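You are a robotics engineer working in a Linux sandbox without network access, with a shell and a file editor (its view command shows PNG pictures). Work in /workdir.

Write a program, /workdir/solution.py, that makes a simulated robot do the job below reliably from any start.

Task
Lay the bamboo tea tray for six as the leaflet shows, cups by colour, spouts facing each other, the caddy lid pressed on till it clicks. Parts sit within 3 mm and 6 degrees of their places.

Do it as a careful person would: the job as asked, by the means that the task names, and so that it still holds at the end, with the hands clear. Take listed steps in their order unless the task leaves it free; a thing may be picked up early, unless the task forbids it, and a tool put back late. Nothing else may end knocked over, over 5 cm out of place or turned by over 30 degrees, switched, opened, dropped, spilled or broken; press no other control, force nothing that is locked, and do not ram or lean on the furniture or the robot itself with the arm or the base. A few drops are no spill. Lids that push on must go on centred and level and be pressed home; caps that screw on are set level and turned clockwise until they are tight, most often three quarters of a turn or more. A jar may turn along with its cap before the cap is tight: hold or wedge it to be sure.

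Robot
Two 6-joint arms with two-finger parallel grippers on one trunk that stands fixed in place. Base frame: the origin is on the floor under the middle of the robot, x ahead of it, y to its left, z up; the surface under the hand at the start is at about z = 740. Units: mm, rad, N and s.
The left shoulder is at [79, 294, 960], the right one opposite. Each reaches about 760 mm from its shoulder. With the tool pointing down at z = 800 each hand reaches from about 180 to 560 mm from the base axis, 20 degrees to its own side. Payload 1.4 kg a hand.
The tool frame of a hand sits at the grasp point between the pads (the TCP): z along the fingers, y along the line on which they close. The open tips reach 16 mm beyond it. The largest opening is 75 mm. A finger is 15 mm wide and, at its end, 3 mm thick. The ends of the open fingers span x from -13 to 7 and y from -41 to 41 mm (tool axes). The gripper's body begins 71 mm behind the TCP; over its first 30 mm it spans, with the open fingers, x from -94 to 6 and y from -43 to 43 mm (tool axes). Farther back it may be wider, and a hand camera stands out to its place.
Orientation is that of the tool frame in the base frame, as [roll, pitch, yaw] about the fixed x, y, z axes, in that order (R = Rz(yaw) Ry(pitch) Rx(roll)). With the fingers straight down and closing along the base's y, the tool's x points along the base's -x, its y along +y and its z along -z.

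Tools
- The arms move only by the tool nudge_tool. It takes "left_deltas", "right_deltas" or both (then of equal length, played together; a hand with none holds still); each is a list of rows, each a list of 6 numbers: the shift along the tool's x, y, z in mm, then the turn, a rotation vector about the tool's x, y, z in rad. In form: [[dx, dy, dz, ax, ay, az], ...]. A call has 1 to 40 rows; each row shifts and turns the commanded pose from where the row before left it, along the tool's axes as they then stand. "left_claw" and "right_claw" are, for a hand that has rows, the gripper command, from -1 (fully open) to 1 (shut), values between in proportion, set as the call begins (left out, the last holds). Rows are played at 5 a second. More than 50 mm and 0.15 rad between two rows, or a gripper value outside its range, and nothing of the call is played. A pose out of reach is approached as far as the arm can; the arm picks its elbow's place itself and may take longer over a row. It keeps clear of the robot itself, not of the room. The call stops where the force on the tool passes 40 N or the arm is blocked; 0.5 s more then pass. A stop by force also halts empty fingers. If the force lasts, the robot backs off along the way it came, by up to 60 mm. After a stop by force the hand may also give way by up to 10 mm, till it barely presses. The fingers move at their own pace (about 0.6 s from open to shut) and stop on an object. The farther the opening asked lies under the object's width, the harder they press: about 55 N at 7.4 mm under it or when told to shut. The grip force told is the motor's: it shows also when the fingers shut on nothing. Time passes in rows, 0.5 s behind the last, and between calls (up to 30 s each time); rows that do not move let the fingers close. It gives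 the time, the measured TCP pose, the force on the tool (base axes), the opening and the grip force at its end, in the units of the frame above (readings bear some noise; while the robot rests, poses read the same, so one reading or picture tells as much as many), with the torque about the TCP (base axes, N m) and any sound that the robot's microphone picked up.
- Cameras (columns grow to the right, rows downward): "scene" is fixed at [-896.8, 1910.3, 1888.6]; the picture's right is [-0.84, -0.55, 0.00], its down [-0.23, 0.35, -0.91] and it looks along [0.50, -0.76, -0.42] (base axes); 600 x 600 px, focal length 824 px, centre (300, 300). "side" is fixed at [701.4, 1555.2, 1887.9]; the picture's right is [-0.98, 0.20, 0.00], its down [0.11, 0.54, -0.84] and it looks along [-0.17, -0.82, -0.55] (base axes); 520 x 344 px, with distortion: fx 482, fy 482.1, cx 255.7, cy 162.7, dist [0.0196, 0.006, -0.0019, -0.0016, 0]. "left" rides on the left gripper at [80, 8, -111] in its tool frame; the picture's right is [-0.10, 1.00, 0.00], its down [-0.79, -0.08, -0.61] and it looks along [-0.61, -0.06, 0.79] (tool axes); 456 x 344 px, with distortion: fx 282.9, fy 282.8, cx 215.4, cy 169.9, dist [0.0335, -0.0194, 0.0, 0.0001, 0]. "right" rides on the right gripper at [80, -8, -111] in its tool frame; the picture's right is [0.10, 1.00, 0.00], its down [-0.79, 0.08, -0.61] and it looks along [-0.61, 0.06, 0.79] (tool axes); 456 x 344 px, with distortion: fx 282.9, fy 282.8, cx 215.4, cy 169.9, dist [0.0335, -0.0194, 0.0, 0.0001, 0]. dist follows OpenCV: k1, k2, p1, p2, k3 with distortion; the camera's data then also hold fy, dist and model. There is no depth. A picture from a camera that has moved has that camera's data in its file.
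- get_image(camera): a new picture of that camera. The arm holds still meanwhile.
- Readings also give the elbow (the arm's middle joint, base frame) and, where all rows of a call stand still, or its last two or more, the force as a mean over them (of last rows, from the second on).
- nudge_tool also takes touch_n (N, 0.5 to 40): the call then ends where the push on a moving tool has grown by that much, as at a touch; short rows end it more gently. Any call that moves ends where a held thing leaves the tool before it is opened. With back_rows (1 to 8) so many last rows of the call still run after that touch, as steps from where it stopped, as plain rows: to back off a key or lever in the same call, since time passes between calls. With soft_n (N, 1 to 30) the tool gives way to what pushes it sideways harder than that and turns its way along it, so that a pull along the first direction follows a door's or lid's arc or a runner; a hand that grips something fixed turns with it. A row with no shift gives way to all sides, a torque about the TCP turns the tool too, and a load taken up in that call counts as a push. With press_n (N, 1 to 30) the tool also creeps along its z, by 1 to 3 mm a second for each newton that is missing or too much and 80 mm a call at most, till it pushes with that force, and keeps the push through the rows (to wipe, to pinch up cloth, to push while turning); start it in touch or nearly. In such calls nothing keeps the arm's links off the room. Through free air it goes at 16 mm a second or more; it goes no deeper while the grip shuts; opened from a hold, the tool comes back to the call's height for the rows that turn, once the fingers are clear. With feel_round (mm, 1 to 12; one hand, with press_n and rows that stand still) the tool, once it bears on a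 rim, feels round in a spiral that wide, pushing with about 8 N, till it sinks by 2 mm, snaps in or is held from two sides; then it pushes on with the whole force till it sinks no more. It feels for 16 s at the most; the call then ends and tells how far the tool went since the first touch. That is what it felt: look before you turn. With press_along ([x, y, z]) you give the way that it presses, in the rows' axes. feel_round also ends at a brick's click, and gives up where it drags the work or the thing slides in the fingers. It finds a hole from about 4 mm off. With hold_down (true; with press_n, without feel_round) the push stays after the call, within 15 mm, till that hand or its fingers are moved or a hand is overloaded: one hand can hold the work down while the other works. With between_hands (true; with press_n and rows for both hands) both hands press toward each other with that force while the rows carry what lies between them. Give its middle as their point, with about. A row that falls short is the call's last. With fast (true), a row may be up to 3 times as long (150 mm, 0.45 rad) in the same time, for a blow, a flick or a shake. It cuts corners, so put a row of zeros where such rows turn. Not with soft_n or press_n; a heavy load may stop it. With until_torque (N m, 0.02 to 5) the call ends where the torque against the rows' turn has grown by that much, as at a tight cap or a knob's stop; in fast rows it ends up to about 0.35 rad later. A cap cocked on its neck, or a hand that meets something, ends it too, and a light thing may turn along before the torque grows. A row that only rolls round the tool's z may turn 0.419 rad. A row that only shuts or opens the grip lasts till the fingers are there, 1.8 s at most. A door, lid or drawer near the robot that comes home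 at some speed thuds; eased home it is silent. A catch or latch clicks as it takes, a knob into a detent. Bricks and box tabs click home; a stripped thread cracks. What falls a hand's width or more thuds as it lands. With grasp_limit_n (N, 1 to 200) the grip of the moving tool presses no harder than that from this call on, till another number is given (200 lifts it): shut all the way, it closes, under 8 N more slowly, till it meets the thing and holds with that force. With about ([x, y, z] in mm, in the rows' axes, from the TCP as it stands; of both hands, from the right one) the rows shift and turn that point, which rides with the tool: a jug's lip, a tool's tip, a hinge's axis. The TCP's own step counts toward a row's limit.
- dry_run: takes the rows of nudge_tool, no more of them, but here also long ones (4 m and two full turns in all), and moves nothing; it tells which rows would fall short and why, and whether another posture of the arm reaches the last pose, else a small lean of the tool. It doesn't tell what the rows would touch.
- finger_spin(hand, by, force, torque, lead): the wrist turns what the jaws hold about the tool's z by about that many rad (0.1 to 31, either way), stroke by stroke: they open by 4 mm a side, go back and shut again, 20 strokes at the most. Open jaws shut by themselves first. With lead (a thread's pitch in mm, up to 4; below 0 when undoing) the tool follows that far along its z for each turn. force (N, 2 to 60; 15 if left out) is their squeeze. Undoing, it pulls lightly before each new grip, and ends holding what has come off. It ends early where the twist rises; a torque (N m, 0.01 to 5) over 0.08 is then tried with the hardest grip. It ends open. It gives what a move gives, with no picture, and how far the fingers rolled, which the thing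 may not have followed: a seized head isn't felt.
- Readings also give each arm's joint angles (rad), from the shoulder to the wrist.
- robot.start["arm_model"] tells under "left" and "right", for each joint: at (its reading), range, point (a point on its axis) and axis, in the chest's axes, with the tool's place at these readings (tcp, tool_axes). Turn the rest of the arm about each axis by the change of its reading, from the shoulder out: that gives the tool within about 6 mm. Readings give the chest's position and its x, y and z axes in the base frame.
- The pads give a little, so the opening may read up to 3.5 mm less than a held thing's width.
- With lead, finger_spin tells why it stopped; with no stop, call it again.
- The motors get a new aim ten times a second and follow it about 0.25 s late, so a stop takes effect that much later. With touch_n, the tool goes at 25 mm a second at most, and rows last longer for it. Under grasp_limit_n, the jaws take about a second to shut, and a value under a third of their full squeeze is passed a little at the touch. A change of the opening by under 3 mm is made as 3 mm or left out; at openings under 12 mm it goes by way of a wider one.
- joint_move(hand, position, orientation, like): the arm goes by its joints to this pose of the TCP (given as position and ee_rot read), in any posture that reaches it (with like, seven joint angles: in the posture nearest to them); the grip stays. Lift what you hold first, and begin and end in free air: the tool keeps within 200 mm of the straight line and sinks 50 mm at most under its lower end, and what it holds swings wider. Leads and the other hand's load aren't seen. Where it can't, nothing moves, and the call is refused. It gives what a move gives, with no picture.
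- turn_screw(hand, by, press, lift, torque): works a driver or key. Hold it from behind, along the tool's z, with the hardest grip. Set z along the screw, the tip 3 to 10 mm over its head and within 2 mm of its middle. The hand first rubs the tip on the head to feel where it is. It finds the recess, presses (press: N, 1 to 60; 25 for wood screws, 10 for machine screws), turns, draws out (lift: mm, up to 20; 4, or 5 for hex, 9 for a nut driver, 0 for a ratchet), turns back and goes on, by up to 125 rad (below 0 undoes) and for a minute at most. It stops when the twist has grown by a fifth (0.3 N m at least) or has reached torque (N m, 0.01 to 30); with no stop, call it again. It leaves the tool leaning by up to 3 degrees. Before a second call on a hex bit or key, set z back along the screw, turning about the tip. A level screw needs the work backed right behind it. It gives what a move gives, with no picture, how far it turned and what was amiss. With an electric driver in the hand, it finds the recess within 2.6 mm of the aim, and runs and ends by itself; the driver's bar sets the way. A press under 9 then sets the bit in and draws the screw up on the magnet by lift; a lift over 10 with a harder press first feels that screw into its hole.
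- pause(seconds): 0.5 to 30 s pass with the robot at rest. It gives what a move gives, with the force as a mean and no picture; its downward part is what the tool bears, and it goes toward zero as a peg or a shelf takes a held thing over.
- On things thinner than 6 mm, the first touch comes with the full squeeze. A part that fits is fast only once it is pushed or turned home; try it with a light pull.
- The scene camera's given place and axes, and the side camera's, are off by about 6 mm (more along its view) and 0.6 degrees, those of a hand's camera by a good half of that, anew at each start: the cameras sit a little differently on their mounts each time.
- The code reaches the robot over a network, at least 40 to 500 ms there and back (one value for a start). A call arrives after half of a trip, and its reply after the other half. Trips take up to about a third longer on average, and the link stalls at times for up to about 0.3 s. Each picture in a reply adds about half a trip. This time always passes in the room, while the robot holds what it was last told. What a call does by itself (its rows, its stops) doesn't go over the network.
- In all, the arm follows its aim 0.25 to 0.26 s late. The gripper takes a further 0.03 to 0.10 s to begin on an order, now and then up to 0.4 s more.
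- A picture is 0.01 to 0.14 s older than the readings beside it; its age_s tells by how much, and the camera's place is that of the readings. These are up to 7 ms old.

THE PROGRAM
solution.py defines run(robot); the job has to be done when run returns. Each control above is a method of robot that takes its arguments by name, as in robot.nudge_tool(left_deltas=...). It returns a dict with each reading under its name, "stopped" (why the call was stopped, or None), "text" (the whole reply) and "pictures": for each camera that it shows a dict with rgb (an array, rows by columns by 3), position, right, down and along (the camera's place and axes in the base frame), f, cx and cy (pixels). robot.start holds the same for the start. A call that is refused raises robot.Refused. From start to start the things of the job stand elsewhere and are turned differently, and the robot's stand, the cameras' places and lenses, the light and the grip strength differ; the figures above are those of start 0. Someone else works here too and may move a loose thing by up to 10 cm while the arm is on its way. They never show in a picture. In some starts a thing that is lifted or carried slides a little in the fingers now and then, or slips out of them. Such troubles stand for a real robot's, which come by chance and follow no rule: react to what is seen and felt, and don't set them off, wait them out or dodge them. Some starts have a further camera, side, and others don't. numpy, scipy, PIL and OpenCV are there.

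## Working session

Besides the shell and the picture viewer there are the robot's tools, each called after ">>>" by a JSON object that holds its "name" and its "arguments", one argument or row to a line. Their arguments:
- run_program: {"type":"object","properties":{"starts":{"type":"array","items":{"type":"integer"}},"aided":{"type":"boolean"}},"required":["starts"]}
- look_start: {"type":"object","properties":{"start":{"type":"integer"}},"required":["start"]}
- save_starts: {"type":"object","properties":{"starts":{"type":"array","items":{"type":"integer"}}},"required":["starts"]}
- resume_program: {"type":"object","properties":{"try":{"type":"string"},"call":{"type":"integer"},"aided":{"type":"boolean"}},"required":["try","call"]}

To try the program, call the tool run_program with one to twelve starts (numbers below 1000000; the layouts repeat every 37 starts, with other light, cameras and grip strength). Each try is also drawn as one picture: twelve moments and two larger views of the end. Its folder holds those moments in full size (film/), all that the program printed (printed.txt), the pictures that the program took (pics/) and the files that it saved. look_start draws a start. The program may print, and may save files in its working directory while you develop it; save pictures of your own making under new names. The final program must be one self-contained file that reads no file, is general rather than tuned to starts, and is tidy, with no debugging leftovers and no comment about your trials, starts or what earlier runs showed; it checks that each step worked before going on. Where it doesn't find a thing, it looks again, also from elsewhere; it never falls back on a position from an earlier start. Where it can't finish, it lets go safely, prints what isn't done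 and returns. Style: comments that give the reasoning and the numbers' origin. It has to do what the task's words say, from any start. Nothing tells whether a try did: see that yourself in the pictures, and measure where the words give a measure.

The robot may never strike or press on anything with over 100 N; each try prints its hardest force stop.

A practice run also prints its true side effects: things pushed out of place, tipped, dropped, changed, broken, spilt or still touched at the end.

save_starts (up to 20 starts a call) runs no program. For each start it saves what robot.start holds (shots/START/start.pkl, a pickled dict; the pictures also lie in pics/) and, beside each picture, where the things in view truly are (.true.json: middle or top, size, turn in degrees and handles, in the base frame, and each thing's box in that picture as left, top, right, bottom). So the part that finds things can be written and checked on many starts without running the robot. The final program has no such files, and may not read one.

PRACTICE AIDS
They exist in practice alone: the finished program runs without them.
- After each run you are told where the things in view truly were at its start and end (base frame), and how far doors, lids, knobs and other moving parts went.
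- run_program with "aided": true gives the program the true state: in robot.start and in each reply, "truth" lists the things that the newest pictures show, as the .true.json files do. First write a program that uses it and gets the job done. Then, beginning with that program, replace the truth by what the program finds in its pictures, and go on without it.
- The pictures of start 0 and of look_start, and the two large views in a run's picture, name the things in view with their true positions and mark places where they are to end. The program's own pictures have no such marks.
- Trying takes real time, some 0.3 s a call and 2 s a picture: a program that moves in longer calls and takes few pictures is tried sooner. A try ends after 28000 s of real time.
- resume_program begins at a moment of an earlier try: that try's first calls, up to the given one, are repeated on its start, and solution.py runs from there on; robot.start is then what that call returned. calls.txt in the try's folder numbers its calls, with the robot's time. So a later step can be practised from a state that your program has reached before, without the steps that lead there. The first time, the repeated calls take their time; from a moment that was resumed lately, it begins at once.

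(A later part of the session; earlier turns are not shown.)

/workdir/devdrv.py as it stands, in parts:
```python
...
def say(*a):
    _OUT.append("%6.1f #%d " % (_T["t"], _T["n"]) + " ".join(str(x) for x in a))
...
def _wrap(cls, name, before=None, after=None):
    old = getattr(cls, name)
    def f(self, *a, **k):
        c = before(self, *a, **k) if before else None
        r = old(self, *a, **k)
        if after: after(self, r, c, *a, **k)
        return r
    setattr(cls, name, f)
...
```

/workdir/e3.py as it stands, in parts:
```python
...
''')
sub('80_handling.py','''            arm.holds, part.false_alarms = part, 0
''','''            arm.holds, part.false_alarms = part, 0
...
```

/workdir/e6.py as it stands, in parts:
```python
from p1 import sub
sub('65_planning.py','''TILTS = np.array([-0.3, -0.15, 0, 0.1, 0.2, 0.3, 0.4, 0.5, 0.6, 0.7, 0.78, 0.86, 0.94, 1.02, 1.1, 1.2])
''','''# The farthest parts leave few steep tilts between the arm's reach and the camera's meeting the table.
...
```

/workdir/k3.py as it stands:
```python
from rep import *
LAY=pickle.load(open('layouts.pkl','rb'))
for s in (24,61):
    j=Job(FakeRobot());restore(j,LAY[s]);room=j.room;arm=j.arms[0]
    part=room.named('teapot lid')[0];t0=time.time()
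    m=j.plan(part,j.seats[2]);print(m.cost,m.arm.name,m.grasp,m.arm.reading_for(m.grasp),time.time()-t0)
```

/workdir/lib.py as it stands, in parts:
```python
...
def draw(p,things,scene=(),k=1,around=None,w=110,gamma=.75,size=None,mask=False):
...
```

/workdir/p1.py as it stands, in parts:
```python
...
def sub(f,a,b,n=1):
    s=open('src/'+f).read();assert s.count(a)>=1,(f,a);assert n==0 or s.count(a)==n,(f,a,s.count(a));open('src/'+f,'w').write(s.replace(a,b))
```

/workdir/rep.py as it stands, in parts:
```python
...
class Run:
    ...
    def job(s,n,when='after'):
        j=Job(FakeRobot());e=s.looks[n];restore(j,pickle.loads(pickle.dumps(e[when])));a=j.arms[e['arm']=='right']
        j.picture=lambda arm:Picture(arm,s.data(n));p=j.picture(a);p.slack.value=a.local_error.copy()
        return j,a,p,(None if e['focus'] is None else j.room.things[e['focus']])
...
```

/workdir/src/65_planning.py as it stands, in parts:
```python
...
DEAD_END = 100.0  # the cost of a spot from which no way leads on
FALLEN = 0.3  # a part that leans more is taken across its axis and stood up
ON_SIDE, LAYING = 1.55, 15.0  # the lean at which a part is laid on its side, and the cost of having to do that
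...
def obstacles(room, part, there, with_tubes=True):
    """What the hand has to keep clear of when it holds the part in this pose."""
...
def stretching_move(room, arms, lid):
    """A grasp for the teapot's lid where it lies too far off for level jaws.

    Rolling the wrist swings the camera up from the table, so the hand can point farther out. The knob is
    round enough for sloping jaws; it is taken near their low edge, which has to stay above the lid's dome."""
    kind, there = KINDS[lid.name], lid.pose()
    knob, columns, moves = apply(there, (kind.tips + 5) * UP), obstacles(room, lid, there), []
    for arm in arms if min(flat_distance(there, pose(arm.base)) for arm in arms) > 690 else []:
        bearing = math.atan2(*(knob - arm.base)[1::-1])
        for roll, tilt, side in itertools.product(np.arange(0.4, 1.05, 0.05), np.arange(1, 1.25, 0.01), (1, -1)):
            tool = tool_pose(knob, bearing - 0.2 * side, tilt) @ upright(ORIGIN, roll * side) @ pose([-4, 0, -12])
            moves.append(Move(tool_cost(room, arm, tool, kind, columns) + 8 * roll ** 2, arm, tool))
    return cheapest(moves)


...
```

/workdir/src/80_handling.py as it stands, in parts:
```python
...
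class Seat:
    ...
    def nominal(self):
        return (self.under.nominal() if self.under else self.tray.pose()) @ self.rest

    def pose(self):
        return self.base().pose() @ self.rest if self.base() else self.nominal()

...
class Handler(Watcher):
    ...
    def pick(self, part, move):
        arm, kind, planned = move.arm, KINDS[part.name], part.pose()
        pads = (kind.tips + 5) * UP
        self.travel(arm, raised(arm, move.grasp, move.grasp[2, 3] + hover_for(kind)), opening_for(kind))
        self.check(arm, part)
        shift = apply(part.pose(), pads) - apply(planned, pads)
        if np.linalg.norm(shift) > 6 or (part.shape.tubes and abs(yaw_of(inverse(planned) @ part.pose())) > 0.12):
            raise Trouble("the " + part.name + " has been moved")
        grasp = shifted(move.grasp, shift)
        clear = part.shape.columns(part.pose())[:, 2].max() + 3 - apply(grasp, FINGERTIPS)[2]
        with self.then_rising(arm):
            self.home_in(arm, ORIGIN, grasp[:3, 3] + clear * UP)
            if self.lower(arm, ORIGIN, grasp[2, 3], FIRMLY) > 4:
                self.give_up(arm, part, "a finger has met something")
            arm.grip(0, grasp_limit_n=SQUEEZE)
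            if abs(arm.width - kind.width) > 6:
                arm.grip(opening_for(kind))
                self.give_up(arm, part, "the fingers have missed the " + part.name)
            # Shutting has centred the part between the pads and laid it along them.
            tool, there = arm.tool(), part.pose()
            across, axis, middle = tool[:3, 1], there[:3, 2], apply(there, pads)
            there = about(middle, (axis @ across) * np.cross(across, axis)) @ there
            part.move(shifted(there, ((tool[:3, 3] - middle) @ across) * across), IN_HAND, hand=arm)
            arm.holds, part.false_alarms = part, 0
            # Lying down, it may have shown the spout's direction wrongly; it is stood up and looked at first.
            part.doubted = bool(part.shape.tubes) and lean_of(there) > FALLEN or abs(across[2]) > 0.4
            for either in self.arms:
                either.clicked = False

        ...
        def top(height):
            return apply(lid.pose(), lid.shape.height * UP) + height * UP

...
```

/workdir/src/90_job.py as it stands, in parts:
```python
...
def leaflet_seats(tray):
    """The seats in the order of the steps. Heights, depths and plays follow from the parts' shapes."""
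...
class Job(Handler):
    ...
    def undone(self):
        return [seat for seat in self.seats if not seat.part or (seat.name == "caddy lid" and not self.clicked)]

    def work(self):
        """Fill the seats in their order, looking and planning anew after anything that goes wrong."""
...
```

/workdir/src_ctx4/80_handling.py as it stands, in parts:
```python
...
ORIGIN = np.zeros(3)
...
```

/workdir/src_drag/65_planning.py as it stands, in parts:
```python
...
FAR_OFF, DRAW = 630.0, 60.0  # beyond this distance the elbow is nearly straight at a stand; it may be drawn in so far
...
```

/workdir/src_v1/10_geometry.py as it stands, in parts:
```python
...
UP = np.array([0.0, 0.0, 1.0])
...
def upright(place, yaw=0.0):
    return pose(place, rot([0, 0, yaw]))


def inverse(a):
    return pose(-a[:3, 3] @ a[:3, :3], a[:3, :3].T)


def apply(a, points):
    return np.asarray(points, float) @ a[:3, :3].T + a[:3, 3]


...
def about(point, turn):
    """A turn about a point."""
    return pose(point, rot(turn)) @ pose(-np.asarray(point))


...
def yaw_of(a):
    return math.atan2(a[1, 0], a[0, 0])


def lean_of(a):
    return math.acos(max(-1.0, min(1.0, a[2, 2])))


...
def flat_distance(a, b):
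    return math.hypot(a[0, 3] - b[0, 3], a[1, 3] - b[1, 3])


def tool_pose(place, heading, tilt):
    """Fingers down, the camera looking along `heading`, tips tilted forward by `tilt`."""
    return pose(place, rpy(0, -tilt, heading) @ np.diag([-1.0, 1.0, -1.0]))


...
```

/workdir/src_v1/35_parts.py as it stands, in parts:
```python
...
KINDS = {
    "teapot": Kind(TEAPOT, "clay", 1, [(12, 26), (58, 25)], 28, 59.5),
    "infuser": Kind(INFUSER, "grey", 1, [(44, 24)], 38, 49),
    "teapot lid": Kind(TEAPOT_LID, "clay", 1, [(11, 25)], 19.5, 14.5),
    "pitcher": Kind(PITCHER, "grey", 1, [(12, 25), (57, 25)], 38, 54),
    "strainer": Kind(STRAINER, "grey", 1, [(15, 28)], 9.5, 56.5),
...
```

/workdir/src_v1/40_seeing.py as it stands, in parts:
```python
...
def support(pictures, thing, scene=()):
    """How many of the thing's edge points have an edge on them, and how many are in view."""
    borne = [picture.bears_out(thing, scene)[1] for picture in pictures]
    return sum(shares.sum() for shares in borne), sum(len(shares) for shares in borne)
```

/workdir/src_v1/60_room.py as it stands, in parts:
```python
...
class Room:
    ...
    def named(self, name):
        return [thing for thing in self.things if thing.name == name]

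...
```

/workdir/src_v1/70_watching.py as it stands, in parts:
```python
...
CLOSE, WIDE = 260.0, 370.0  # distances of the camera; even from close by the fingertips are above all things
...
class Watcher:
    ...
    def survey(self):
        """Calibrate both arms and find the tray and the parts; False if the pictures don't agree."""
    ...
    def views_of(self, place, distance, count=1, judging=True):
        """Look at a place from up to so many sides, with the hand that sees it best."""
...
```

```bash
cd /workdir && for s in 61 98; do echo == $s; sed -n '/SURVEY/,$p' runs/043_start$s/dev.txt | grep -v "  move" | cut -c1-190 | head -24; done
```

```text
== 61
  93.7 #41 SURVEY True ({}, array([480. , -52.3]), -88)
  93.7 #41 PLAN teapot lid [786.3 180.9 740. ]  left cost 10.1 tilt 1.11  RIGHTING
 132.8 #44   PAUSE
 132.8 #45   look tool[ 2.2 -1.4  2.4] focus[-0.9 -0.2 -0. ] sup 78/107 tray 0/0 
 146.4 #52   lower 3.6
 148.0 #53   grip 0 -> 14.3 force [-2.8 -0.3  2. ]
 150.4 #54 PLAN teapot lid [781.9 168.4 772.2] held left cost 4.1 tilt -0.30 via [422.5  -8.3 762. ] lean 0.00 
 172.7 #56   look tool[-2.3  1.4 -1.8] held[ 0.  0. -0.][ 0. -0.  0.] sup 30/82 tray 236/296 ['teapot lid']
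 180.9 #60   lower -0.5
 186.5 #64   lower 11.3
 187.7 #65   grip 26 -> 26.3 force [ 0.3 -1.2 -0.3]
 200.4 #69   look tool[-0.1 -0.6  0.6] tray 284/354 
 204.9 #71   look tool[ 0.8 -0.8  0. ] tray 261/336 
 210.7 #73   look tool[ 0.  -0.3  0.3] tray 314/399 
 210.7 #73 EXAMINED teapot lid True [422.8 -11.  771.3] -> [423.6  -9.1 766.3] lean 4
 210.7 #73 PLAN teapot lid [423.6  -9.1 766.3]  left cost 0.3 tilt 0.20  
 224.1 #76   look tool[ 0.1  0.3 -0.2] focus[ 0.8  1.8 -1.7] sup 33/60 tray 315/407 
 241.5 #82   lower -0.0
 243.3 #83   grip 0 -> 13.8 force [0.  1.  2.5]
 248.1 #86   look tool[0.1 0.1 0.1] held[ 0.3 -0.1  1.2][ 0.2  0.5 -0. ] sup 50/62 | over seat(rad,tan,z)[-0.6  1.6 37.2] lean 0.2 tray 243/323 
 248.1 #86   line up [0. 0. 0.] q [-57.8  86.9 114.2  91.7  -1.1  10.7]
 251.2 #88   look tool[-0.7  0.1 -0.4] held[-1.3 -0.1  1.1][-0.1  2.2  0. ] sup 42/61 | over seat(rad,tan,z)[ 0.   1.7 11.4] lean 2.3 tray 237/304 
 256.1 #90   look tool[ 0.   0.1 -0.1] held[ 0.1  0.  -0.3][-0.  -0.1  0. ] sup 43/61 | over seat(rad,tan,z)[ 0.1 -0.6  5.3] lean 1.8 tray 232/293 
 259.0 #92   look tool[-0.2  0.4 -0.5] held[ 0.3 -0.1  0. ][ 0.2  0.9 -0. ] sup 41/61 | over seat(rad,tan,z)[-0.6 -1.2 13.4] lean 0.6 tray 245/324 
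== 98
  81.0 #47 SURVEY True ({}, array([480. , -52.2]), -88)
  81.0 #47 PLAN teapot lid [786.1 181.1 740. ]  left cost 9.9 tilt 1.11  RIGHTING
 119.0 #50   PAUSE
 119.0 #51   look tool[ 2.3 -1.2  2.6] focus[-0.8  0.  -0. ] sup 69/87 tray 0/0 
 129.6 #58   lower 3.7
 130.8 #59   grip 0 -> 14.3 force [-0.1  0.7  1.3]
 133.0 #60 PLAN teapot lid [778.6 168.9 765.3] held left cost 4.0 tilt -0.30 via [422.4  -8.2 762. ] lean 0.00 
 154.1 #62   look tool[-1.3  0.7  0. ] held[ 0. -0. -0.][0. 0. 0.] sup 31/90 tray 226/260 ['teapot lid']
 160.2 #66   lower -1.5
 164.3 #70   lower 12.3
 165.3 #71   grip 26 -> 26.2 force [0.1 0.7 0.4]
 176.9 #75   look tool[-0.1 -0.9  0.7] tray 269/351 
 181.7 #78   PAUSE
 181.7 #79   look tool[ 0.6 -0.4 -0.4] tray 257/341 
 186.6 #81   look tool[-0.4 -0.6  0. ] tray 292/388 
 186.6 #81 EXAMINED teapot lid True [424.8  -8.1 772.3] -> [427.6   3.7 762. ] lean 0
 186.6 #81 PLAN teapot lid [427.6   3.7 762. ]  right cost 0.5 tilt 0.30  
 194.4 #83   look tool[ 1.6 -1.1  0.4] focus[ 0.4  0.7 -0.1] sup 41/64 tray 279/365 
 200.6 #86   lower -0.3
 202.0 #87   grip 0 -> 13.9 force [0.  0.9 0.8]
 207.7 #91   PAUSE
 207.7 #92   look tool[-0.7  0.5 -0.3] held[ 0.4  0.2 -1.4][-0.4 -0.5  0.1] sup 57/63 | over seat(rad,tan,z)[-2.3  2.  36.6] lean 0.5 tray 193/247 
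 207.7 #92   line up [0. 0. 0.] q [ 73.3  92.  105.5  79.2   1.   -2.2]
 211.4 #95   PAUSE
```

```bash
cd /workdir && cat > k4.py <<'E'
from rep import *
ims=[]
for s,ns in ((24,(45,58)),(61,(45,56)),(98,(51,62)),(135,(57,70))):
    r=Run(f'043_start{s}');row=[]
    for n in ns:
        j,a,p,f=r.job(n,'before');lid=j.room.named('teapot lid')[0]
        ims.append(np.vstack([p.rgb[40:300,60:400],draw(p,[lid],j.room.things)[40:300,60:400]]))
im=np.vstack([np.hstack(ims[0::2])[:260],np.hstack(ims[1::2])])
cv2.imwrite('v/k4.png',im[:,:,::-1])
E
python3 k4.py
```

```text
(no output)
```

View /workdir/v/k4.png

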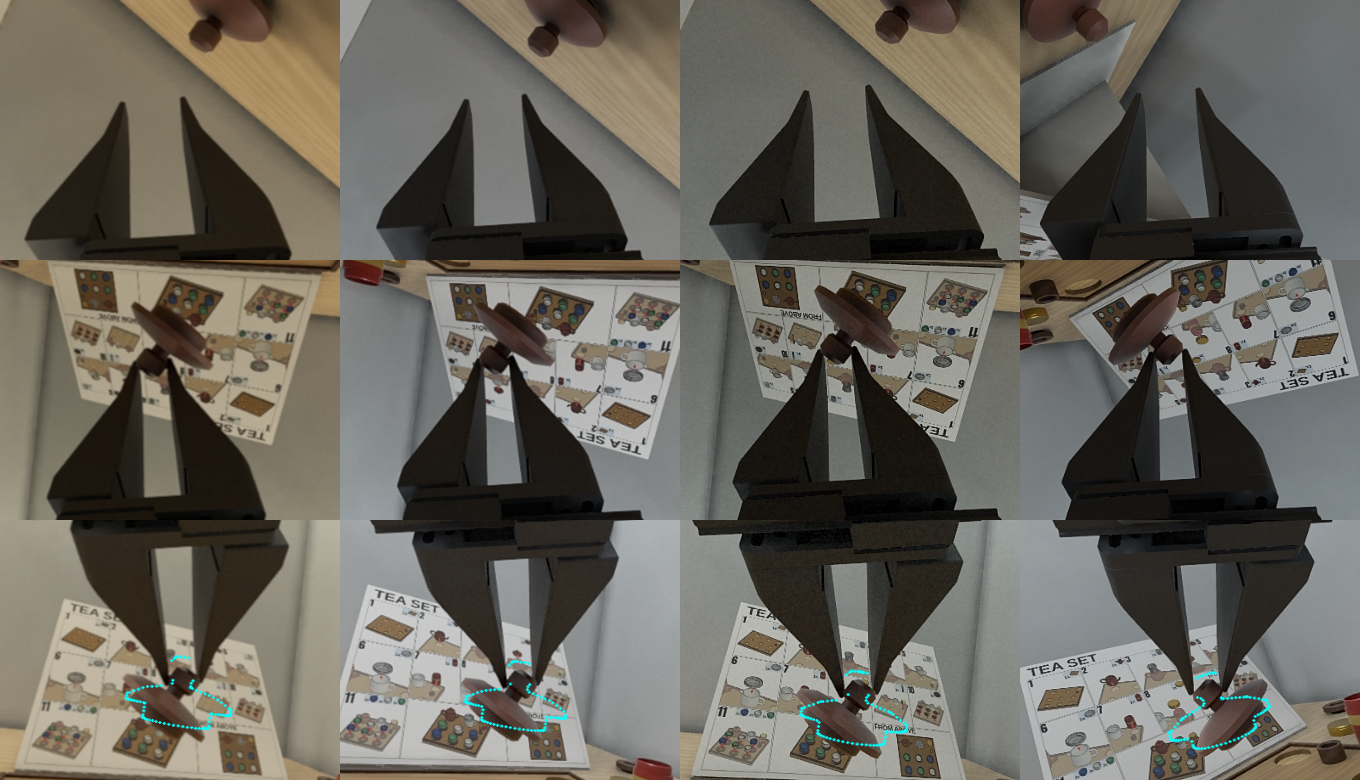

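```bash
cd /workdir && ls runs/040_start24/pics | head -12; ls runs/040_start24/pics | grep -c true; grep -n "^SEEN\|^LET_GO\|^IN_HAND\|^ON_TABLE\|^LYING\|^TRAY_SEEN\|^PRESENT\|^SURE\|ABSENT" src/*.py | head; grep -n "^class Thing" -A48 src/40_seeing.py; grep -n "^def draw" -A25 lib.py | tail -22
```

```text
000_left.json
000_left.png
000_right.json
000_right.png
000_scene.json
000_scene.png
000_side.json
000_side.png
001_left.json
001_left.png
002_right.json
002_right.png
0
src/55_finding.py:7:TRAY_SEEN = (1.5, 1.5, 0.1, 0.0005, 0.0005, 0.005)
src/55_finding.py:8:SEEN = (1.5, 1.5, 0.3, 0.003, 0.003, 0.03)
src/55_finding.py:9:ON_TABLE = (10, 10, 0.3, 0.003, 0.003, 0.2)
src/55_finding.py:10:IN_HAND = LYING = (2, 2, 2, 0.03, 0.03, 0.05)
src/55_finding.py:11:LET_GO = (3, 3, 3, 0.06, 0.06, 0.1)
src/55_finding.py:14:SURE, PRESENT, ABSENT = 0.7, 0.42, 0.33
src/70_watching.py:164:            if found < ABSENT * total:
src/70_watching.py:167:                    and total >= 40 and not ABSENT * total < found < PRESENT * total):
9:class Thing:
10-    """Something with a shape and a pose.
11-
12-    `rest` is counted from the tool while a `hand` holds it, from the `tray` while it rides on that."""
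13-
14-    def __init__(self, name, shape, rest=None, spread=(1,) * 6, hand=None, tray=None):
15-        self.name, self.shape, self.hand, self.tray = name, shape, hand, tray
16-        self.doubted = False  # a picture did not show it where it was
17-        self.false_alarms = 0
18-        self.put(rest, spread)
19-
20-    def put(self, rest, spread):
21-        self.rest, self.error = rest, Unknown(spread)
22-
23-    def pose(self, tool=None):
24-        own = self.rest @ small(self.error.value)
25-        if self.hand:
26-            return (self.hand.tool() if tool is None else tool) @ own
27-        return self.tray.pose() @ own if self.tray else own
28-
29-    def move(self, there, spread, hand=None, tray=None):
30-        """Note that it is at this pose of the base frame, and with what it moves from now on."""
31-        self.hand, self.tray = hand, tray
32-        self.put(inverse(hand.tool() if hand else tray.pose() if tray else np.eye(4)) @ there, spread)
33-
34-
35-class Picture:
36-    """A hand camera's picture, with the joint readings at which it was taken."""
37-
38-    BODY_ROW = 255  # from this row on the gripper's body is in the way
39-    # What the calibration leaves unexplained: errors of the joints, and a shift.
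40-    SLACK = np.array([0.0025, 0.0015, 0.0015, 0.002, 0.003, 0.003, 0.1, 0.1, 0.1])
41-
42-    def __init__(self, arm, data):
43-        self.arm, self.rgb = arm, data["rgb"]
44-        self.smooth = cv2.GaussianBlur(self.rgb.astype(np.float32), (0, 0), 0.7)
45-        self.focal, self.centre = np.array([data["f"], data["fy"]]), np.array([data["cx"], data["cy"]])
46-        self.distortion = data["dist"][:2]
47-        self.q = arm.q
48-        self.slack = Unknown(self.SLACK)
49-        self.fingers = Thing("fingers", Fingers(arm.width), np.eye(4), hand=arm)
50-        self.mask()
51-
52-    def tool(self):
53-        return self.arm.tool_at(self.q, self.slack.value)
54-
55-    def camera(self):
56-        return self.tool() @ self.arm.mount()
57-
29-        tool=p.tool();c=apply(inverse(p.camera())@around.pose(tool),around.shape.middle);x,y=p.project(c)
30-        w=w or 2.15*around.shape.ball*283/c[2]
31-        k=(size/w) if size else k
32-        M=np.array([[-k,0,k*(x+w/2)],[0,-k,k*(y+w/2)]]);sh=(size or int(w*k),)*2
33-    else:
34-        H,W=rgb.shape[:2];M=np.array([[-k,0,k*(W-1)],[0,-k,k*(H-1)]],float);sh=(int(W*k),int(H*k))
35-    im=cv2.warpAffine((255*(rgb/255.)**gamma).astype('u1'),M,sh,flags=cv2.INTER_CUBIC)
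36-    for t in things:
37-        _,px,_=p.outline(t,scene)
38-        for u in px@M[:,:2].T+M[:,2]:
39-            if np.all(abs(u)<3000): cv2.circle(im,tuple(np.round(u*8).astype(int).tolist()),7,(0,255,255),-1,cv2.LINE_AA,3)
40-    return im
41-def sheet(ims,n,name='/workdir/v/a.png'):
42-    ims=list(ims)
43-    while len(ims)%n: ims.append(ims[0]*0)
44-    cv2.imwrite(name,np.vstack([np.hstack(ims[i:i+n]) for i in range(0,len(ims),n)])[:,:,::-1])
45-SV=[1,2,5,6,11,12,13,16,17,20,21,23]
46-def ray(p,uv):
47-    xy=(np.array(uv,float)-p.centre)/p.focal;x=xy.copy();k=p.distortion
48-    for _ in range(4): r2=(x**2).sum(-1,keepdims=True);x=xy/(1+k[0]*r2+k[1]*r2*r2)
49-    C=p.camera();d=C[:3,:3]@np.r_[x,1];return C[:3,3],d/np.linalg.norm(d)
50-def tri(obs):
```

```bash
cd /workdir && python3 - <<'E'
from p1 import sub
sub('65_planning.py','''    Rolling the wrist swings the camera up from the table, so the hand can point farther out. The knob is
    round enough for sloping jaws; it is taken near their low edge, which has to stay above the lid's dome."""
    kind, there = KINDS[lid.name], lid.pose()
    knob, columns, moves = apply(there, (kind.tips + 5) * UP), obstacles(room, lid, there), []
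    for arm in arms if min(flat_distance(there, pose(arm.base)) for arm in arms) > 690 else []:
        bearing = math.atan2(*(knob - arm.base)[1::-1])
        for roll, tilt, side in itertools.product(np.arange(0.4, 1.05, 0.05), np.arange(1, 1.25, 0.01), (1, -1)):
            tool = tool_pose(knob, bearing - 0.2 * side, tilt) @ upright(ORIGIN, roll * side) @ pose([-4, 0, -12])
''','''    Rolling the wrist swings the camera up from the table, so the hand can point farther out. The knob's bevels suit
    sloping jaws. The lower finger has to stay above the lid's dome, so the pads' low corners go to the knob's top."""
    kind, there = KINDS[lid.name], lid.pose()
    knob, columns, moves = apply(there, (kind.shape.height - 3) * UP), obstacles(room, lid, there), []
    for arm in arms if min(flat_distance(there, pose(arm.base)) for arm in arms) > FAR_OFF else []:
        bearing = math.atan2(*(knob - arm.base)[1::-1])
        for roll, tilt, side in itertools.product(np.arange(0.5, 1.05, 0.05), np.arange(1, 1.25, 0.01), (1, -1)):
            tool = tool_pose(knob, bearing - 0.2 * side, tilt) @ upright(ORIGIN, roll * side) @ pose([-4, 0, -11])
''')
sub('65_planning.py','''FALLEN = 0.3 ''','''FAR_OFF = 690.0  # from an arm's base; level jaws reach little farther
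FALLEN = 0.3 ''')
sub('80_handling.py','''            # Shutting has centred the part between the pads and laid it along them.
            tool, there = arm.tool(), part.pose()
            across, axis, middle = tool[:3, 1], there[:3, 2], apply(there, pads)
            there = about(middle, (axis @ across) * np.cross(across, axis)) @ there
''','''            # Shutting has centred the part between the pads and laid it along them, unless they hold a knob's bevels.
            tool, there = arm.tool(), part.pose()
            across, axis, middle = tool[:3, 1], there[:3, 2], apply(there, pads)
            by_bevels = abs(axis @ across) > 0.35
            there = there if by_bevels else about(middle, (axis @ across) * np.cross(across, axis)) @ there
''')
sub('80_handling.py','''            # Lying down, it may have shown the spout's direction wrongly; it is stood up and looked at first.
            part.doubted = bool(part.shape.tubes) and lean_of(there) > FALLEN or abs(across[2]) > 0.4
''','''            # A grip on bevels is unsure, and a part that lay may have shown its spout's direction wrongly.
            part.doubted = by_bevels or (bool(part.shape.tubes) and lean_of(there) > FALLEN)
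''')
E
python3 k3.py
cat > ex43.py <<'E'
def _ya(j, pic, c, *a, **k):
    pot = j.seats and j.seats[0].part
    if pot:
        o = inverse(j.seats[0].nominal()) @ pot.pose()
        say("     pot", o[:3, 3], "yaw %.1f" % np.degrees(yaw_of(o)), "sup %d/%d" % support([pic], pot, j.room.things))
_wrap(Watcher, "look", None, _ya)
def DEV(j):
    if any(j.survey() for _ in range(3)):
        j.seats = leaflet_seats(j.room.tray)[:3]
        j.work()
        j.views_of(apply(j.room.tray.pose(), [-80, 70, 45]), CLOSE)
        say("UNDONE", j.undone())
E
./build.sh ex43.py; awk 'length>120' src/*.py
```

```text
9.733511815006358 left [[ -0.04   0.52   0.85 777.59]
 [  0.74   0.59  -0.32 181.2 ]
 [ -0.67   0.62  -0.41 775.24]
 [  0.     0.     0.     1.  ]] [-0.17  1.46  0.71 -0.18 -0.18  0.89] 25.271127462387085
9.641023450750556 left [[ -0.04   0.52   0.85 777.16]
 [  0.74   0.59  -0.32 181.14]
 [ -0.67   0.62  -0.41 775.24]
 [  0.     0.     0.     1.  ]] [-0.17  1.45  0.71 -0.18 -0.17  0.89] 22.460219621658325
2704 solution.py
```

>>> {"name": "run_program", "arguments": {
  "starts": [24,61,98,135]
}}

```text
start 24: the program ran to its end; ended at 569 s after 278 calls; force stops 0; side effects: none; picture: runs/044_start24/film.png
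truly, at the start (base frame, mm): bamboo tea tray middle [481.0, -51.0, 759.0], turned -88.0 degrees; cup stand middle [360.0, 175.0, 748.0], turned -50.0 degrees; green tea cup middle [446.0, -379.0, 758.0], turned -60.0 degrees; cup stand middle [427.0, -283.0, 748.0], turned -165.0 degrees; white tea cup middle [449.0, 249.0, 758.0], turned 68.0 degrees; cup stand middle [471.0, 156.0, 748.0], turned -90.0 degrees; blue tea cup middle [525.0, -337.0, 758.0], turned -91.0 degrees; cup stand middle [343.0, -463.0, 748.0], turned 90.0 degrees; blue tea cup middle [533.0, 245.0, 758.0], turned -90.0 degrees; cup stand middle [735.0, 326.0, 748.0], turned -150.0 degrees; green tea cup middle [329.0, -349.0, 758.0], turned -77.0 degrees; cup stand middle [717.0, -411.0, 748.0], turned 22.0 degrees; white tea cup middle [332.0, 292.0, 758.0], turned -110.0 degrees; clay teapot middle [444.0, 355.0, 771.0], turned -19.0 degrees; tea infuser middle [558.0, 332.0, 762.0], turned 33.0 degrees; teapot lid middle [785.0, 182.0, 755.0], turned 100.0 degrees
truly, at the end (base frame, mm): bamboo tea tray middle [481.0, -51.0, 759.0], turned -88.0 degrees; cup stand middle [360.0, 175.0, 748.0], turned -50.0 degrees; green tea cup middle [446.0, -379.0, 758.0], turned -60.0 degrees; cup stand middle [427.0, -283.0, 748.0], turned -165.0 degrees; white tea cup middle [449.0, 249.0, 758.0], turned 68.0 degrees; cup stand middle [471.0, 156.0, 748.0], turned -90.0 degrees; blue tea cup middle [525.0, -337.0, 758.0], turned -91.0 degrees; cup stand middle [343.0, -463.0, 748.0], turned 90.0 degrees; blue tea cup middle [533.0, 245.0, 758.0], turned -90.0 degrees; cup stand middle [735.0, 326.0, 748.0], turned -150.0 degrees; green tea cup middle [329.0, -349.0, 758.0], turned -77.0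 degrees; cup stand middle [709.0, -430.0, 748.0], turned -19.0 degrees; white tea cup middle [332.0, 292.0, 758.0], turned -110.0 degrees; clay teapot middle [559.0, 37.0, 787.0], turned -89.0 degrees; tea infuser middle [559.0, 35.0, 798.0], turned -9.0 degrees; teapot lid middle [559.0, 34.0, 829.0], turned 65.0 degrees
t=569 troubles 0 ['Trying again, as the fingers have missed the teapot lid.']

start 61: the program ran to its end; ended at 1015 s after 399 calls; force stops 0; side effects: none; picture: runs/044_start61/film.png
truly, at the start (base frame, mm): bamboo tea tray middle [481.0, -51.0, 759.0], turned -88.0 degrees; cup stand middle [360.0, 175.0, 748.0], turned -50.0 degrees; green tea cup middle [446.0, -379.0, 758.0], turned -60.0 degrees; cup stand middle [427.0, -283.0, 748.0], turned -165.0 degrees; white tea cup middle [449.0, 249.0, 758.0], turned 68.0 degrees; cup stand middle [471.0, 156.0, 748.0], turned -90.0 degrees; blue tea cup middle [525.0, -337.0, 758.0], turned -91.0 degrees; cup stand middle [343.0, -463.0, 748.0], turned 90.0 degrees; blue tea cup middle [533.0, 245.0, 758.0], turned -90.0 degrees; cup stand middle [735.0, 326.0, 748.0], turned -150.0 degrees; green tea cup middle [329.0, -349.0, 758.0], turned -77.0 degrees; cup stand middle [717.0, -411.0, 748.0], turned 22.0 degrees; white tea cup middle [332.0, 292.0, 758.0], turned -110.0 degrees; clay teapot middle [444.0, 355.0, 771.0], turned -19.0 degrees; tea infuser middle [558.0, 332.0, 762.0], turned 33.0 degrees; teapot lid middle [785.0, 182.0, 755.0], turned 100.0 degrees
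truly, at the end (base frame, mm): bamboo tea tray middle [481.0, -51.0, 759.0], turned -88.0 degrees; cup stand middle [360.0, 175.0, 748.0], turned -50.0 degrees; green tea cup middle [446.0, -379.0, 758.0], turned -60.0 degrees; cup stand middle [427.0, -283.0, 748.0], turned -165.0 degrees; white tea cup middle [449.0, 249.0, 758.0], turned 68.0 degrees; cup stand middle [471.0, 156.0, 748.0], turned -90.0 degrees; blue tea cup middle [525.0, -337.0, 758.0], turned -91.0 degrees; cup stand middle [343.0, -463.0, 748.0], turned 90.0 degrees; blue tea cup middle [533.0, 245.0, 758.0], turned -90.0 degrees; cup stand middle [735.0, 326.0, 748.0], turned -150.0 degrees; green tea cup middle [329.0, -349.0, 758.0], turned -77.0 degrees; white tea cup middle [332.0, 292.0, 758.0], turned -110.0 degrees; clay teapot middle [561.0, 37.0, 787.0], turned -88.0 degrees; tea infuser middle [560.0, 35.0, 798.0], turned -10.0 degrees; teapot lid middle [561.0, 34.0, 829.0], turned -142.0 degrees; tea pitcher middle [445.0, -486.0, 769.0], turned -115.0 degrees
t=1014 troubles 8 ['Trying again, as a finger has met something.']

start 98: the program ran to its end; ended at 362 s after 176 calls; force stops 0; side effects: none; picture: runs/044_start98/film.png
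truly, at the start (base frame, mm): bamboo tea tray middle [481.0, -51.0, 759.0], turned -88.0 degrees; cup stand middle [360.0, 175.0, 748.0], turned -50.0 degrees; green tea cup middle [446.0, -379.0, 758.0], turned -60.0 degrees; cup stand middle [427.0, -283.0, 748.0], turned -165.0 degrees; white tea cup middle [449.0, 249.0, 758.0], turned 68.0 degrees; cup stand middle [471.0, 156.0, 748.0], turned -90.0 degrees; blue tea cup middle [525.0, -337.0, 758.0], turned -91.0 degrees; cup stand middle [343.0, -463.0, 748.0], turned 90.0 degrees; blue tea cup middle [533.0, 245.0, 758.0], turned -90.0 degrees; cup stand middle [735.0, 326.0, 748.0], turned -150.0 degrees; green tea cup middle [329.0, -349.0, 758.0], turned -77.0 degrees; cup stand middle [717.0, -411.0, 748.0], turned 22.0 degrees; white tea cup middle [332.0, 292.0, 758.0], turned -110.0 degrees; clay teapot middle [444.0, 355.0, 771.0], turned -19.0 degrees; tea infuser middle [558.0, 332.0, 762.0], turned 33.0 degrees; teapot lid middle [785.0, 182.0, 755.0], turned 100.0 degrees
truly, at the end (base frame, mm): bamboo tea tray middle [481.0, -51.0, 759.0], turned -88.0 degrees; cup stand middle [360.0, 175.0, 748.0], turned -50.0 degrees; green tea cup middle [446.0, -379.0, 758.0], turned -60.0 degrees; cup stand middle [427.0, -283.0, 748.0], turned -165.0 degrees; white tea cup middle [449.0, 249.0, 758.0], turned 68.0 degrees; cup stand middle [471.0, 156.0, 748.0], turned -90.0 degrees; blue tea cup middle [525.0, -337.0, 758.0], turned -91.0 degrees; cup stand middle [343.0, -463.0, 748.0], turned 90.0 degrees; blue tea cup middle [533.0, 245.0, 758.0], turned -90.0 degrees; cup stand middle [735.0, 326.0, 748.0], turned -150.0 degrees; green tea cup middle [329.0, -349.0, 758.0], turned -77.0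 degrees; cup stand middle [717.0, -411.0, 748.0], turned 22.0 degrees; white tea cup middle [332.0, 292.0, 758.0], turned -110.0 degrees; clay teapot middle [559.0, 37.0, 787.0], turned -88.0 degrees; tea infuser middle [560.0, 34.0, 798.0], turned -10.0 degrees; teapot lid middle [561.0, 34.0, 829.0], turned 132.0 degrees
t=362 troubles 0 ['Trying again, as the teapot is not where it was.']

start 135: the program ran to its end; ended at 464 s after 195 calls; force stops 0; side effects: none; picture: runs/044_start135/film.png
truly, at the start (base frame, mm): bamboo tea tray middle [481.0, -51.0, 759.0], turned -88.0 degrees; cup stand middle [360.0, 175.0, 748.0], turned -50.0 degrees; green tea cup middle [446.0, -379.0, 758.0], turned -60.0 degrees; cup stand middle [427.0, -283.0, 748.0], turned -165.0 degrees; white tea cup middle [449.0, 249.0, 758.0], turned 68.0 degrees; cup stand middle [471.0, 156.0, 748.0], turned -90.0 degrees; blue tea cup middle [525.0, -337.0, 758.0], turned -91.0 degrees; cup stand middle [343.0, -463.0, 748.0], turned 90.0 degrees; blue tea cup middle [533.0, 245.0, 758.0], turned -90.0 degrees; cup stand middle [735.0, 326.0, 748.0], turned -150.0 degrees; green tea cup middle [329.0, -349.0, 758.0], turned -77.0 degrees; cup stand middle [717.0, -411.0, 748.0], turned 22.0 degrees; white tea cup middle [332.0, 292.0, 758.0], turned -110.0 degrees; clay teapot middle [444.0, 355.0, 771.0], turned -19.0 degrees; tea infuser middle [558.0, 332.0, 762.0], turned 33.0 degrees; teapot lid middle [785.0, 182.0, 755.0], turned 100.0 degrees
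truly, at the end (base frame, mm): bamboo tea tray middle [481.0, -51.0, 759.0], turned -88.0 degrees; cup stand middle [360.0, 175.0, 748.0], turned -50.0 degrees; green tea cup middle [446.0, -379.0, 758.0], turned -60.0 degrees; cup stand middle [427.0, -283.0, 748.0], turned -165.0 degrees; white tea cup middle [449.0, 249.0, 758.0], turned 68.0 degrees; cup stand middle [471.0, 156.0, 748.0], turned -90.0 degrees; blue tea cup middle [525.0, -337.0, 758.0], turned -91.0 degrees; cup stand middle [343.0, -463.0, 748.0], turned 90.0 degrees; blue tea cup middle [533.0, 245.0, 758.0], turned -90.0 degrees; cup stand middle [735.0, 326.0, 748.0], turned -150.0 degrees; green tea cup middle [329.0, -349.0, 758.0], turned -77.0 degrees; cup stand middle [708.0, -428.0, 748.0], turned 0.0 degrees; white tea cup middle [332.0, 292.0, 758.0], turned -110.0 degrees; clay teapot middle [559.0, 37.0, 787.0], turned -88.0 degrees; tea infuser middle [560.0, 35.0, 798.0], turned -19.0 degrees; teapot lid middle [560.0, 35.0, 829.0], turned 159.0 degrees
t=463 troubles 2 ['Trying again, as the teapot lid is not where it was.']
```

```bash
cd /workdir && cp final_v1.py solution.py; for s in 24 61 98 135; do echo == $s; grep -E "PLAN|PRINT|SITS|EXAMINED|grip 0|SEARCH|REPLY|lower" runs/044_start$s/dev.txt | awk '/PLAN teapot lid/{f=1} f || !/lower|grip/' | cut -c1-150 | head -64; done
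```

```text
== 24
  85.4 #43 PLAN teapot [445.4 353.5 740.5]  left cost 1.8 tilt 0.50  
 175.0 #79 SITS teapot True [-0.1  0.1  0.2] nominal 0.2 lean 0.6 yaw -0.2 hops 3 dips 1
 175.0 #79 PLAN infuser [557.4 331.3 740.2]  left cost 1.6 tilt 0.50  
 383.0 #204 SITS infuser True [0.7 0.1 0.6] nominal 1.0 lean 0.5  hops 20 dips 6
 383.0 #204 PLAN teapot lid [786.5 180.8 740. ]  left cost 9.7 tilt 1.12  RIGHTING
 413.2 #211   lower 0.7
 415.6 #212   grip 0 -> 0.0 force [-1.3  0.2  0.9]
 419.0 #214 PRINT Trying again, as the fingers have missed the teapot lid.
 423.9 #216 EXAMINED teapot lid True [785.8 181.1 739.9] -> [793.9 186.5 740. ] lean 0
 423.9 #216 PLAN teapot lid [793.9 186.5 740. ]  left cost 12.4 tilt 1.15  RIGHTING
 462.9 #231   lower 2.4
 464.3 #232   grip 0 -> 14.4 force [-3.4  0.   1.8]
 466.4 #233 PLAN teapot lid [785.6 185.2 772.1] held left cost 6.3 tilt -0.30 via [ 425.3 -100.4  762. ] lean 0.00 
 492.4 #240   lower 4.0
 493.8 #241   lower 8.7
 516.8 #251 EXAMINED teapot lid True [ 431.  -105.5  762. ] -> [ 428.4 -104.   762. ] lean 0
 516.8 #251 PLAN teapot lid [ 428.4 -104.   762. ]  left cost 1.4 tilt 0.50  
 536.0 #258   lower -0.2
 537.8 #259   grip 0 -> 13.7 force [-0.4  0.1  2.9]
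 561.1 #272   lower 0.7
 565.2 #276 SITS teapot lid True [-0.5 -0.3  0. ] nominal 1.2 lean 0.1  hops 3 dips 1
== 61
  98.3 #43 PLAN teapot [445.3 353.3 740.4]  left cost 1.8 tilt 0.50  
 180.8 #69 SITS teapot True [ 0.  -0.  -0.1] nominal 0.0 lean 0.5 yaw -0.4 hops 2 dips 1
 180.8 #69 PLAN infuser [557.2 331.1 740.4]  left cost 1.6 tilt 0.50  
 294.4 #128 SITS infuser True [ 1.1 -0.3  0.7] nominal 0.8 lean 0.6  hops 5 dips 3
 294.4 #128 PLAN teapot lid [785.6 180.8 739.9]  left cost 9.4 tilt 1.12  RIGHTING
 335.6 #141   lower 0.4
 337.6 #142   grip 0 -> 0.0 force [-2.9  1.2  1.3]
 341.4 #144 PRINT Trying again, as the fingers have missed the teapot lid.
 346.5 #146 EXAMINED teapot lid True [784.7 181.2 740. ] -> [791.3 188.6 740. ] lean 0
 346.5 #146 PLAN teapot lid [791.3 188.6 740. ]  left cost 11.6 tilt 1.13  RIGHTING
 383.4 #159   lower 0.9
 385.5 #160   REPLY stopped in row 1 (left hand): the held thing left the tool; the commanded pose is now the measured one []
 385.5 #160   grip 0 -> 0.0 force [ 2.6 -0.4  1.3]
 389.2 #162 PRINT Trying again, as the fingers have missed the teapot lid.
 394.4 #164 EXAMINED teapot lid True [790.4 188.7 740. ] -> [785.5 174.4 740. ] lean 0
 394.4 #164 PLAN teapot lid [785.5 174.4 740. ]  left cost 12.5 tilt 1.12  RIGHTING
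 425.4 #170   lower 0.4
 427.6 #171   grip 0 -> 0.0 force [-4.   1.7 -0.1]
 431.4 #173 PRINT Trying again, as the fingers have missed the teapot lid.
 436.5 #175 EXAMINED teapot lid True [784.4 175.3 740.1] -> [790.7 181.7 740. ] lean 0
 436.5 #175 PLAN teapot lid [790.7 181.7 740. ]  left cost 14.5 tilt 1.15  RIGHTING
 478.2 #191   lower 1.6
 480.2 #192   grip 0 -> 13.3 force [-1.7 -0.3  2. ]
 482.2 #193   REPLY stopped in row 3 (left hand): the held thing left the tool; the commanded pose is now the measured one []
 483.4 #194   grip 0 -> 0.0 force [0.7 0.2 0.1]
 483.4 #194 PRINT Trying again, as the teapot lid slipped out of the fingers.
 488.9 #196 EXAMINED teapot lid True [782.6 177.3 740.6] -> [783.7 165.2 740. ] lean 0
 488.9 #196 PLAN teapot lid [783.7 165.2 740. ]  left cost 13.3 tilt 1.12  RIGHTING
 524.0 #209   lower 0.7
 525.8 #210   grip 0 -> 14.6 force [0.3 0.4 1.9]
 528.2 #211 PLAN teapot lid [776.5 162.5 770.2] held left cost 6.0 tilt -0.30 via [ 425.2 -100.3  762. ] lean 0.00 
 563.5 #224   lower 1.7
 565.1 #225   lower 6.2
 590.9 #235 EXAMINED teapot lid True [ 436.6 -114.6  762. ] -> [ 443.  -127.8  762. ] lean 0
 590.9 #235 PLAN teapot lid [ 443.  -127.8  762. ]  left cost 1.4 tilt 0.50  
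 603.8 #238 PRINT Trying again, as the caddy is not where it was.
 626.3 #245 PRINT Trying again, as the tray is not where it was.
 648.6 #253 PRINT Trying again, as the tray is not where it was.
 670.2 #261 PRINT Trying again, as the tray is not where it was.
 691.6 #269 EXAMINED caddy False [ 539.7 -258.1  740.2] -> [ 539.7 -258.1  740.2] lean 0
 691.6 #269 SEARCH caddy [ 539.7 -258.1  740.2]
 728.1 #283 EXAMINED caddy False [ 551. -275.  740.] -> [ 551. -275.  740.] lean 0
 808.7 #313 EXAMINED caddy False [ 515. -281.  740.] -> [ 515. -281.  740.] lean 0
 830.8 #320 SEARCHED False {'caddy': 1}
 830.8 #320 PLAN teapot lid [ 444.2 -129.4  762. ]  left cost 1.4 tilt 0.50  
 858.3 #328   lower 11.4
 860.7 #329 PRINT Trying again, as a finger has met something.
 880.2 #336 EXAMINED teapot lid True [ 443.5 -129.1  761.9] -> [ 443.1 -127.7  762. ] lean 0
 880.2 #336 PLAN teapot lid [ 443.1 -127.7  762. ]  right cost 2.3 tilt 0.60  
 897.9 #342   lower 0.1
 899.7 #343   grip 0 -> 13.8 force [-1.7  0.4  3.4]
 929.5 #359   lower 0.5
 934.2 #363 SITS teapot lid False [0.5 1.5 0.8] nominal 1.4 lean 0.4  hops 2 dips 1
 954.3 #370 EXAMINED teapot lid True [560.6  34.7 814.4] -> [561.4  35.  814. ] lean 3
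 954.3 #370 PLAN teapot lid [561.4  35.  814. ]  left cost 1.5 tilt 0.50  
 975.5 #377   lower -0.7
 977.2 #378   grip 0 -> 13.8 force [ 2.1 -0.5 -0.5]
1004.2 #393   lower 1.1
1009.4 #397 SITS teapot lid True [-0.6 -0.4  0.1] nominal 0.9 lean 0.1  hops 2 dips 1
== 98
  81.2 #45 PLAN teapot [445.  353.5 740.6]  left cost 1.7 tilt 0.50  
 114.6 #47 PRINT Trying again, as the teapot is not where it was.
 144.4 #59 EXAMINED teapot True [371.7 367.  740.9] -> [371.8 366.5 740. ] lean 0
 144.4 #59 EXAMINED teapot True [445.  353.5 740.6] -> [371.8 366.5 740. ] lean 0
 144.4 #59 PLAN teapot [371.8 366.5 740. ]  left cost 2.0 tilt 0.50  
 202.3 #95 SITS teapot True [ 0.  -0.9  0.1] nominal 0.9 lean 0.4 yaw -0.2 hops 4 dips 2
 202.3 #95 PLAN infuser [556.7 331.4 740.4]  left cost 1.6 tilt 0.50  
 247.1 #123 SITS infuser True [0.8 0.1 0.7] nominal 1.1 lean 0.5  hops 1 dips 1
 247.1 #123 PLAN teapot lid [785.2 181.4 740. ]  left cost 9.3 tilt 1.12  RIGHTING
 275.9 #130   lower -0.0
 277.4 #131   grip 0 -> 14.3 force [-0.3 -0.3 -0.4]
 279.4 #132 PLAN teapot lid [780.4 184.2 772.6] held left cost 6.1 tilt -0.30 via [422.6  -8.1 762. ] lean 0.00 
 301.7 #137   lower 0.6
 303.8 #139   lower 3.3
 306.6 #142 PLAN teapot lid [424.9  -6.8 762. ]  left cost 1.4 tilt 0.50  
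 324.4 #150   lower -0.5
 326.1 #151   grip 0 -> 13.9 force [0.6 1.1 1.7]
 355.1 #170   lower 1.1
 358.8 #174 SITS teapot lid True [ 0.5 -0.3  0.7] nominal 0.9 lean 0.2  hops 4 dips 1
== 135
  86.3 #43 PLAN teapot [445.3 353.2 740.5]  left cost 1.8 tilt 0.50  
 168.8 #75 SITS teapot True [-0.6 -0.3 -0. ] nominal 0.7 lean 0.3 yaw -1.2 hops 3 dips 2
 168.8 #75 PLAN infuser [556.9 331.  740.4]  left cost 1.6 tilt 0.50  
 249.3 #121 SITS infuser True [1.  0.4 0.8] nominal 0.9 lean 0.4  hops 5 dips 2
 249.3 #121 PLAN teapot lid [785.1 180.6 739.9]  left cost 9.3 tilt 1.12  RIGHTING
 276.8 #127   lower 0.8
 278.8 #128   grip 0 -> 0.0 force [-1.6  0.5  0.6]
 282.2 #130 PRINT Trying again, as the fingers have missed the teapot lid.
 287.1 #132 EXAMINED teapot lid True [784.4 181.  739.9] -> [788.2 185.9 740. ] lean 0
 287.1 #132 PLAN teapot lid [788.2 185.9 740. ]  left cost 10.7 tilt 1.12  RIGHTING
 316.8 #143   lower 0.5
 318.3 #144   grip 0 -> 13.9 force [0.5 0.4 0.9]
 320.5 #145 PLAN teapot lid [784.  182.2 774.6] held left cost 5.9 tilt -0.30 via [ 425.2 -100.3  762. ] lean 0.00 
 339.1 #146   REPLY stopped in row 15 (left hand): the held thing left the tool; the commanded pose is now the measured one ['heard: thud']
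 340.1 #147   grip 0 -> 0.0 force [ 0.4 -0.9 -0.5]
 340.1 #147 PRINT Trying again, as the teapot lid slipped out of the fingers.
 380.2 #161 EXAMINED teapot lid True [680.8  21.5 740.9] -> [679.7  20.6 741.2] lean 6
 380.2 #161 EXAMINED teapot lid True [630.4 -28.1 740.1] -> [679.7  20.6 741.2] lean 6
 380.2 #161 PLAN teapot lid [679.7  20.6 741.2]  left cost 6.7 tilt 1.02  
 395.4 #163 PRINT Trying again, as the teapot lid is not where it was.
 404.7 #167 EXAMINED teapot lid True [679.7  20.6 741.2] -> [683.5  19.6 742.1] lean 6
 404.7 #167 PLAN teapot lid [683.5  19.6 742.1]  left cost 6.8 tilt 1.02  
 427.3 #172   lower -2.1
 428.8 #173   grip 0 -> 13.9 force [-2.8  2.4  1.5]
 454.3 #187   lower 0.4
 458.4 #191 SITS teapot lid True [-0.7  0.3 -0.1] nominal 0.6 lean 0.0  hops 3 dips 1
```

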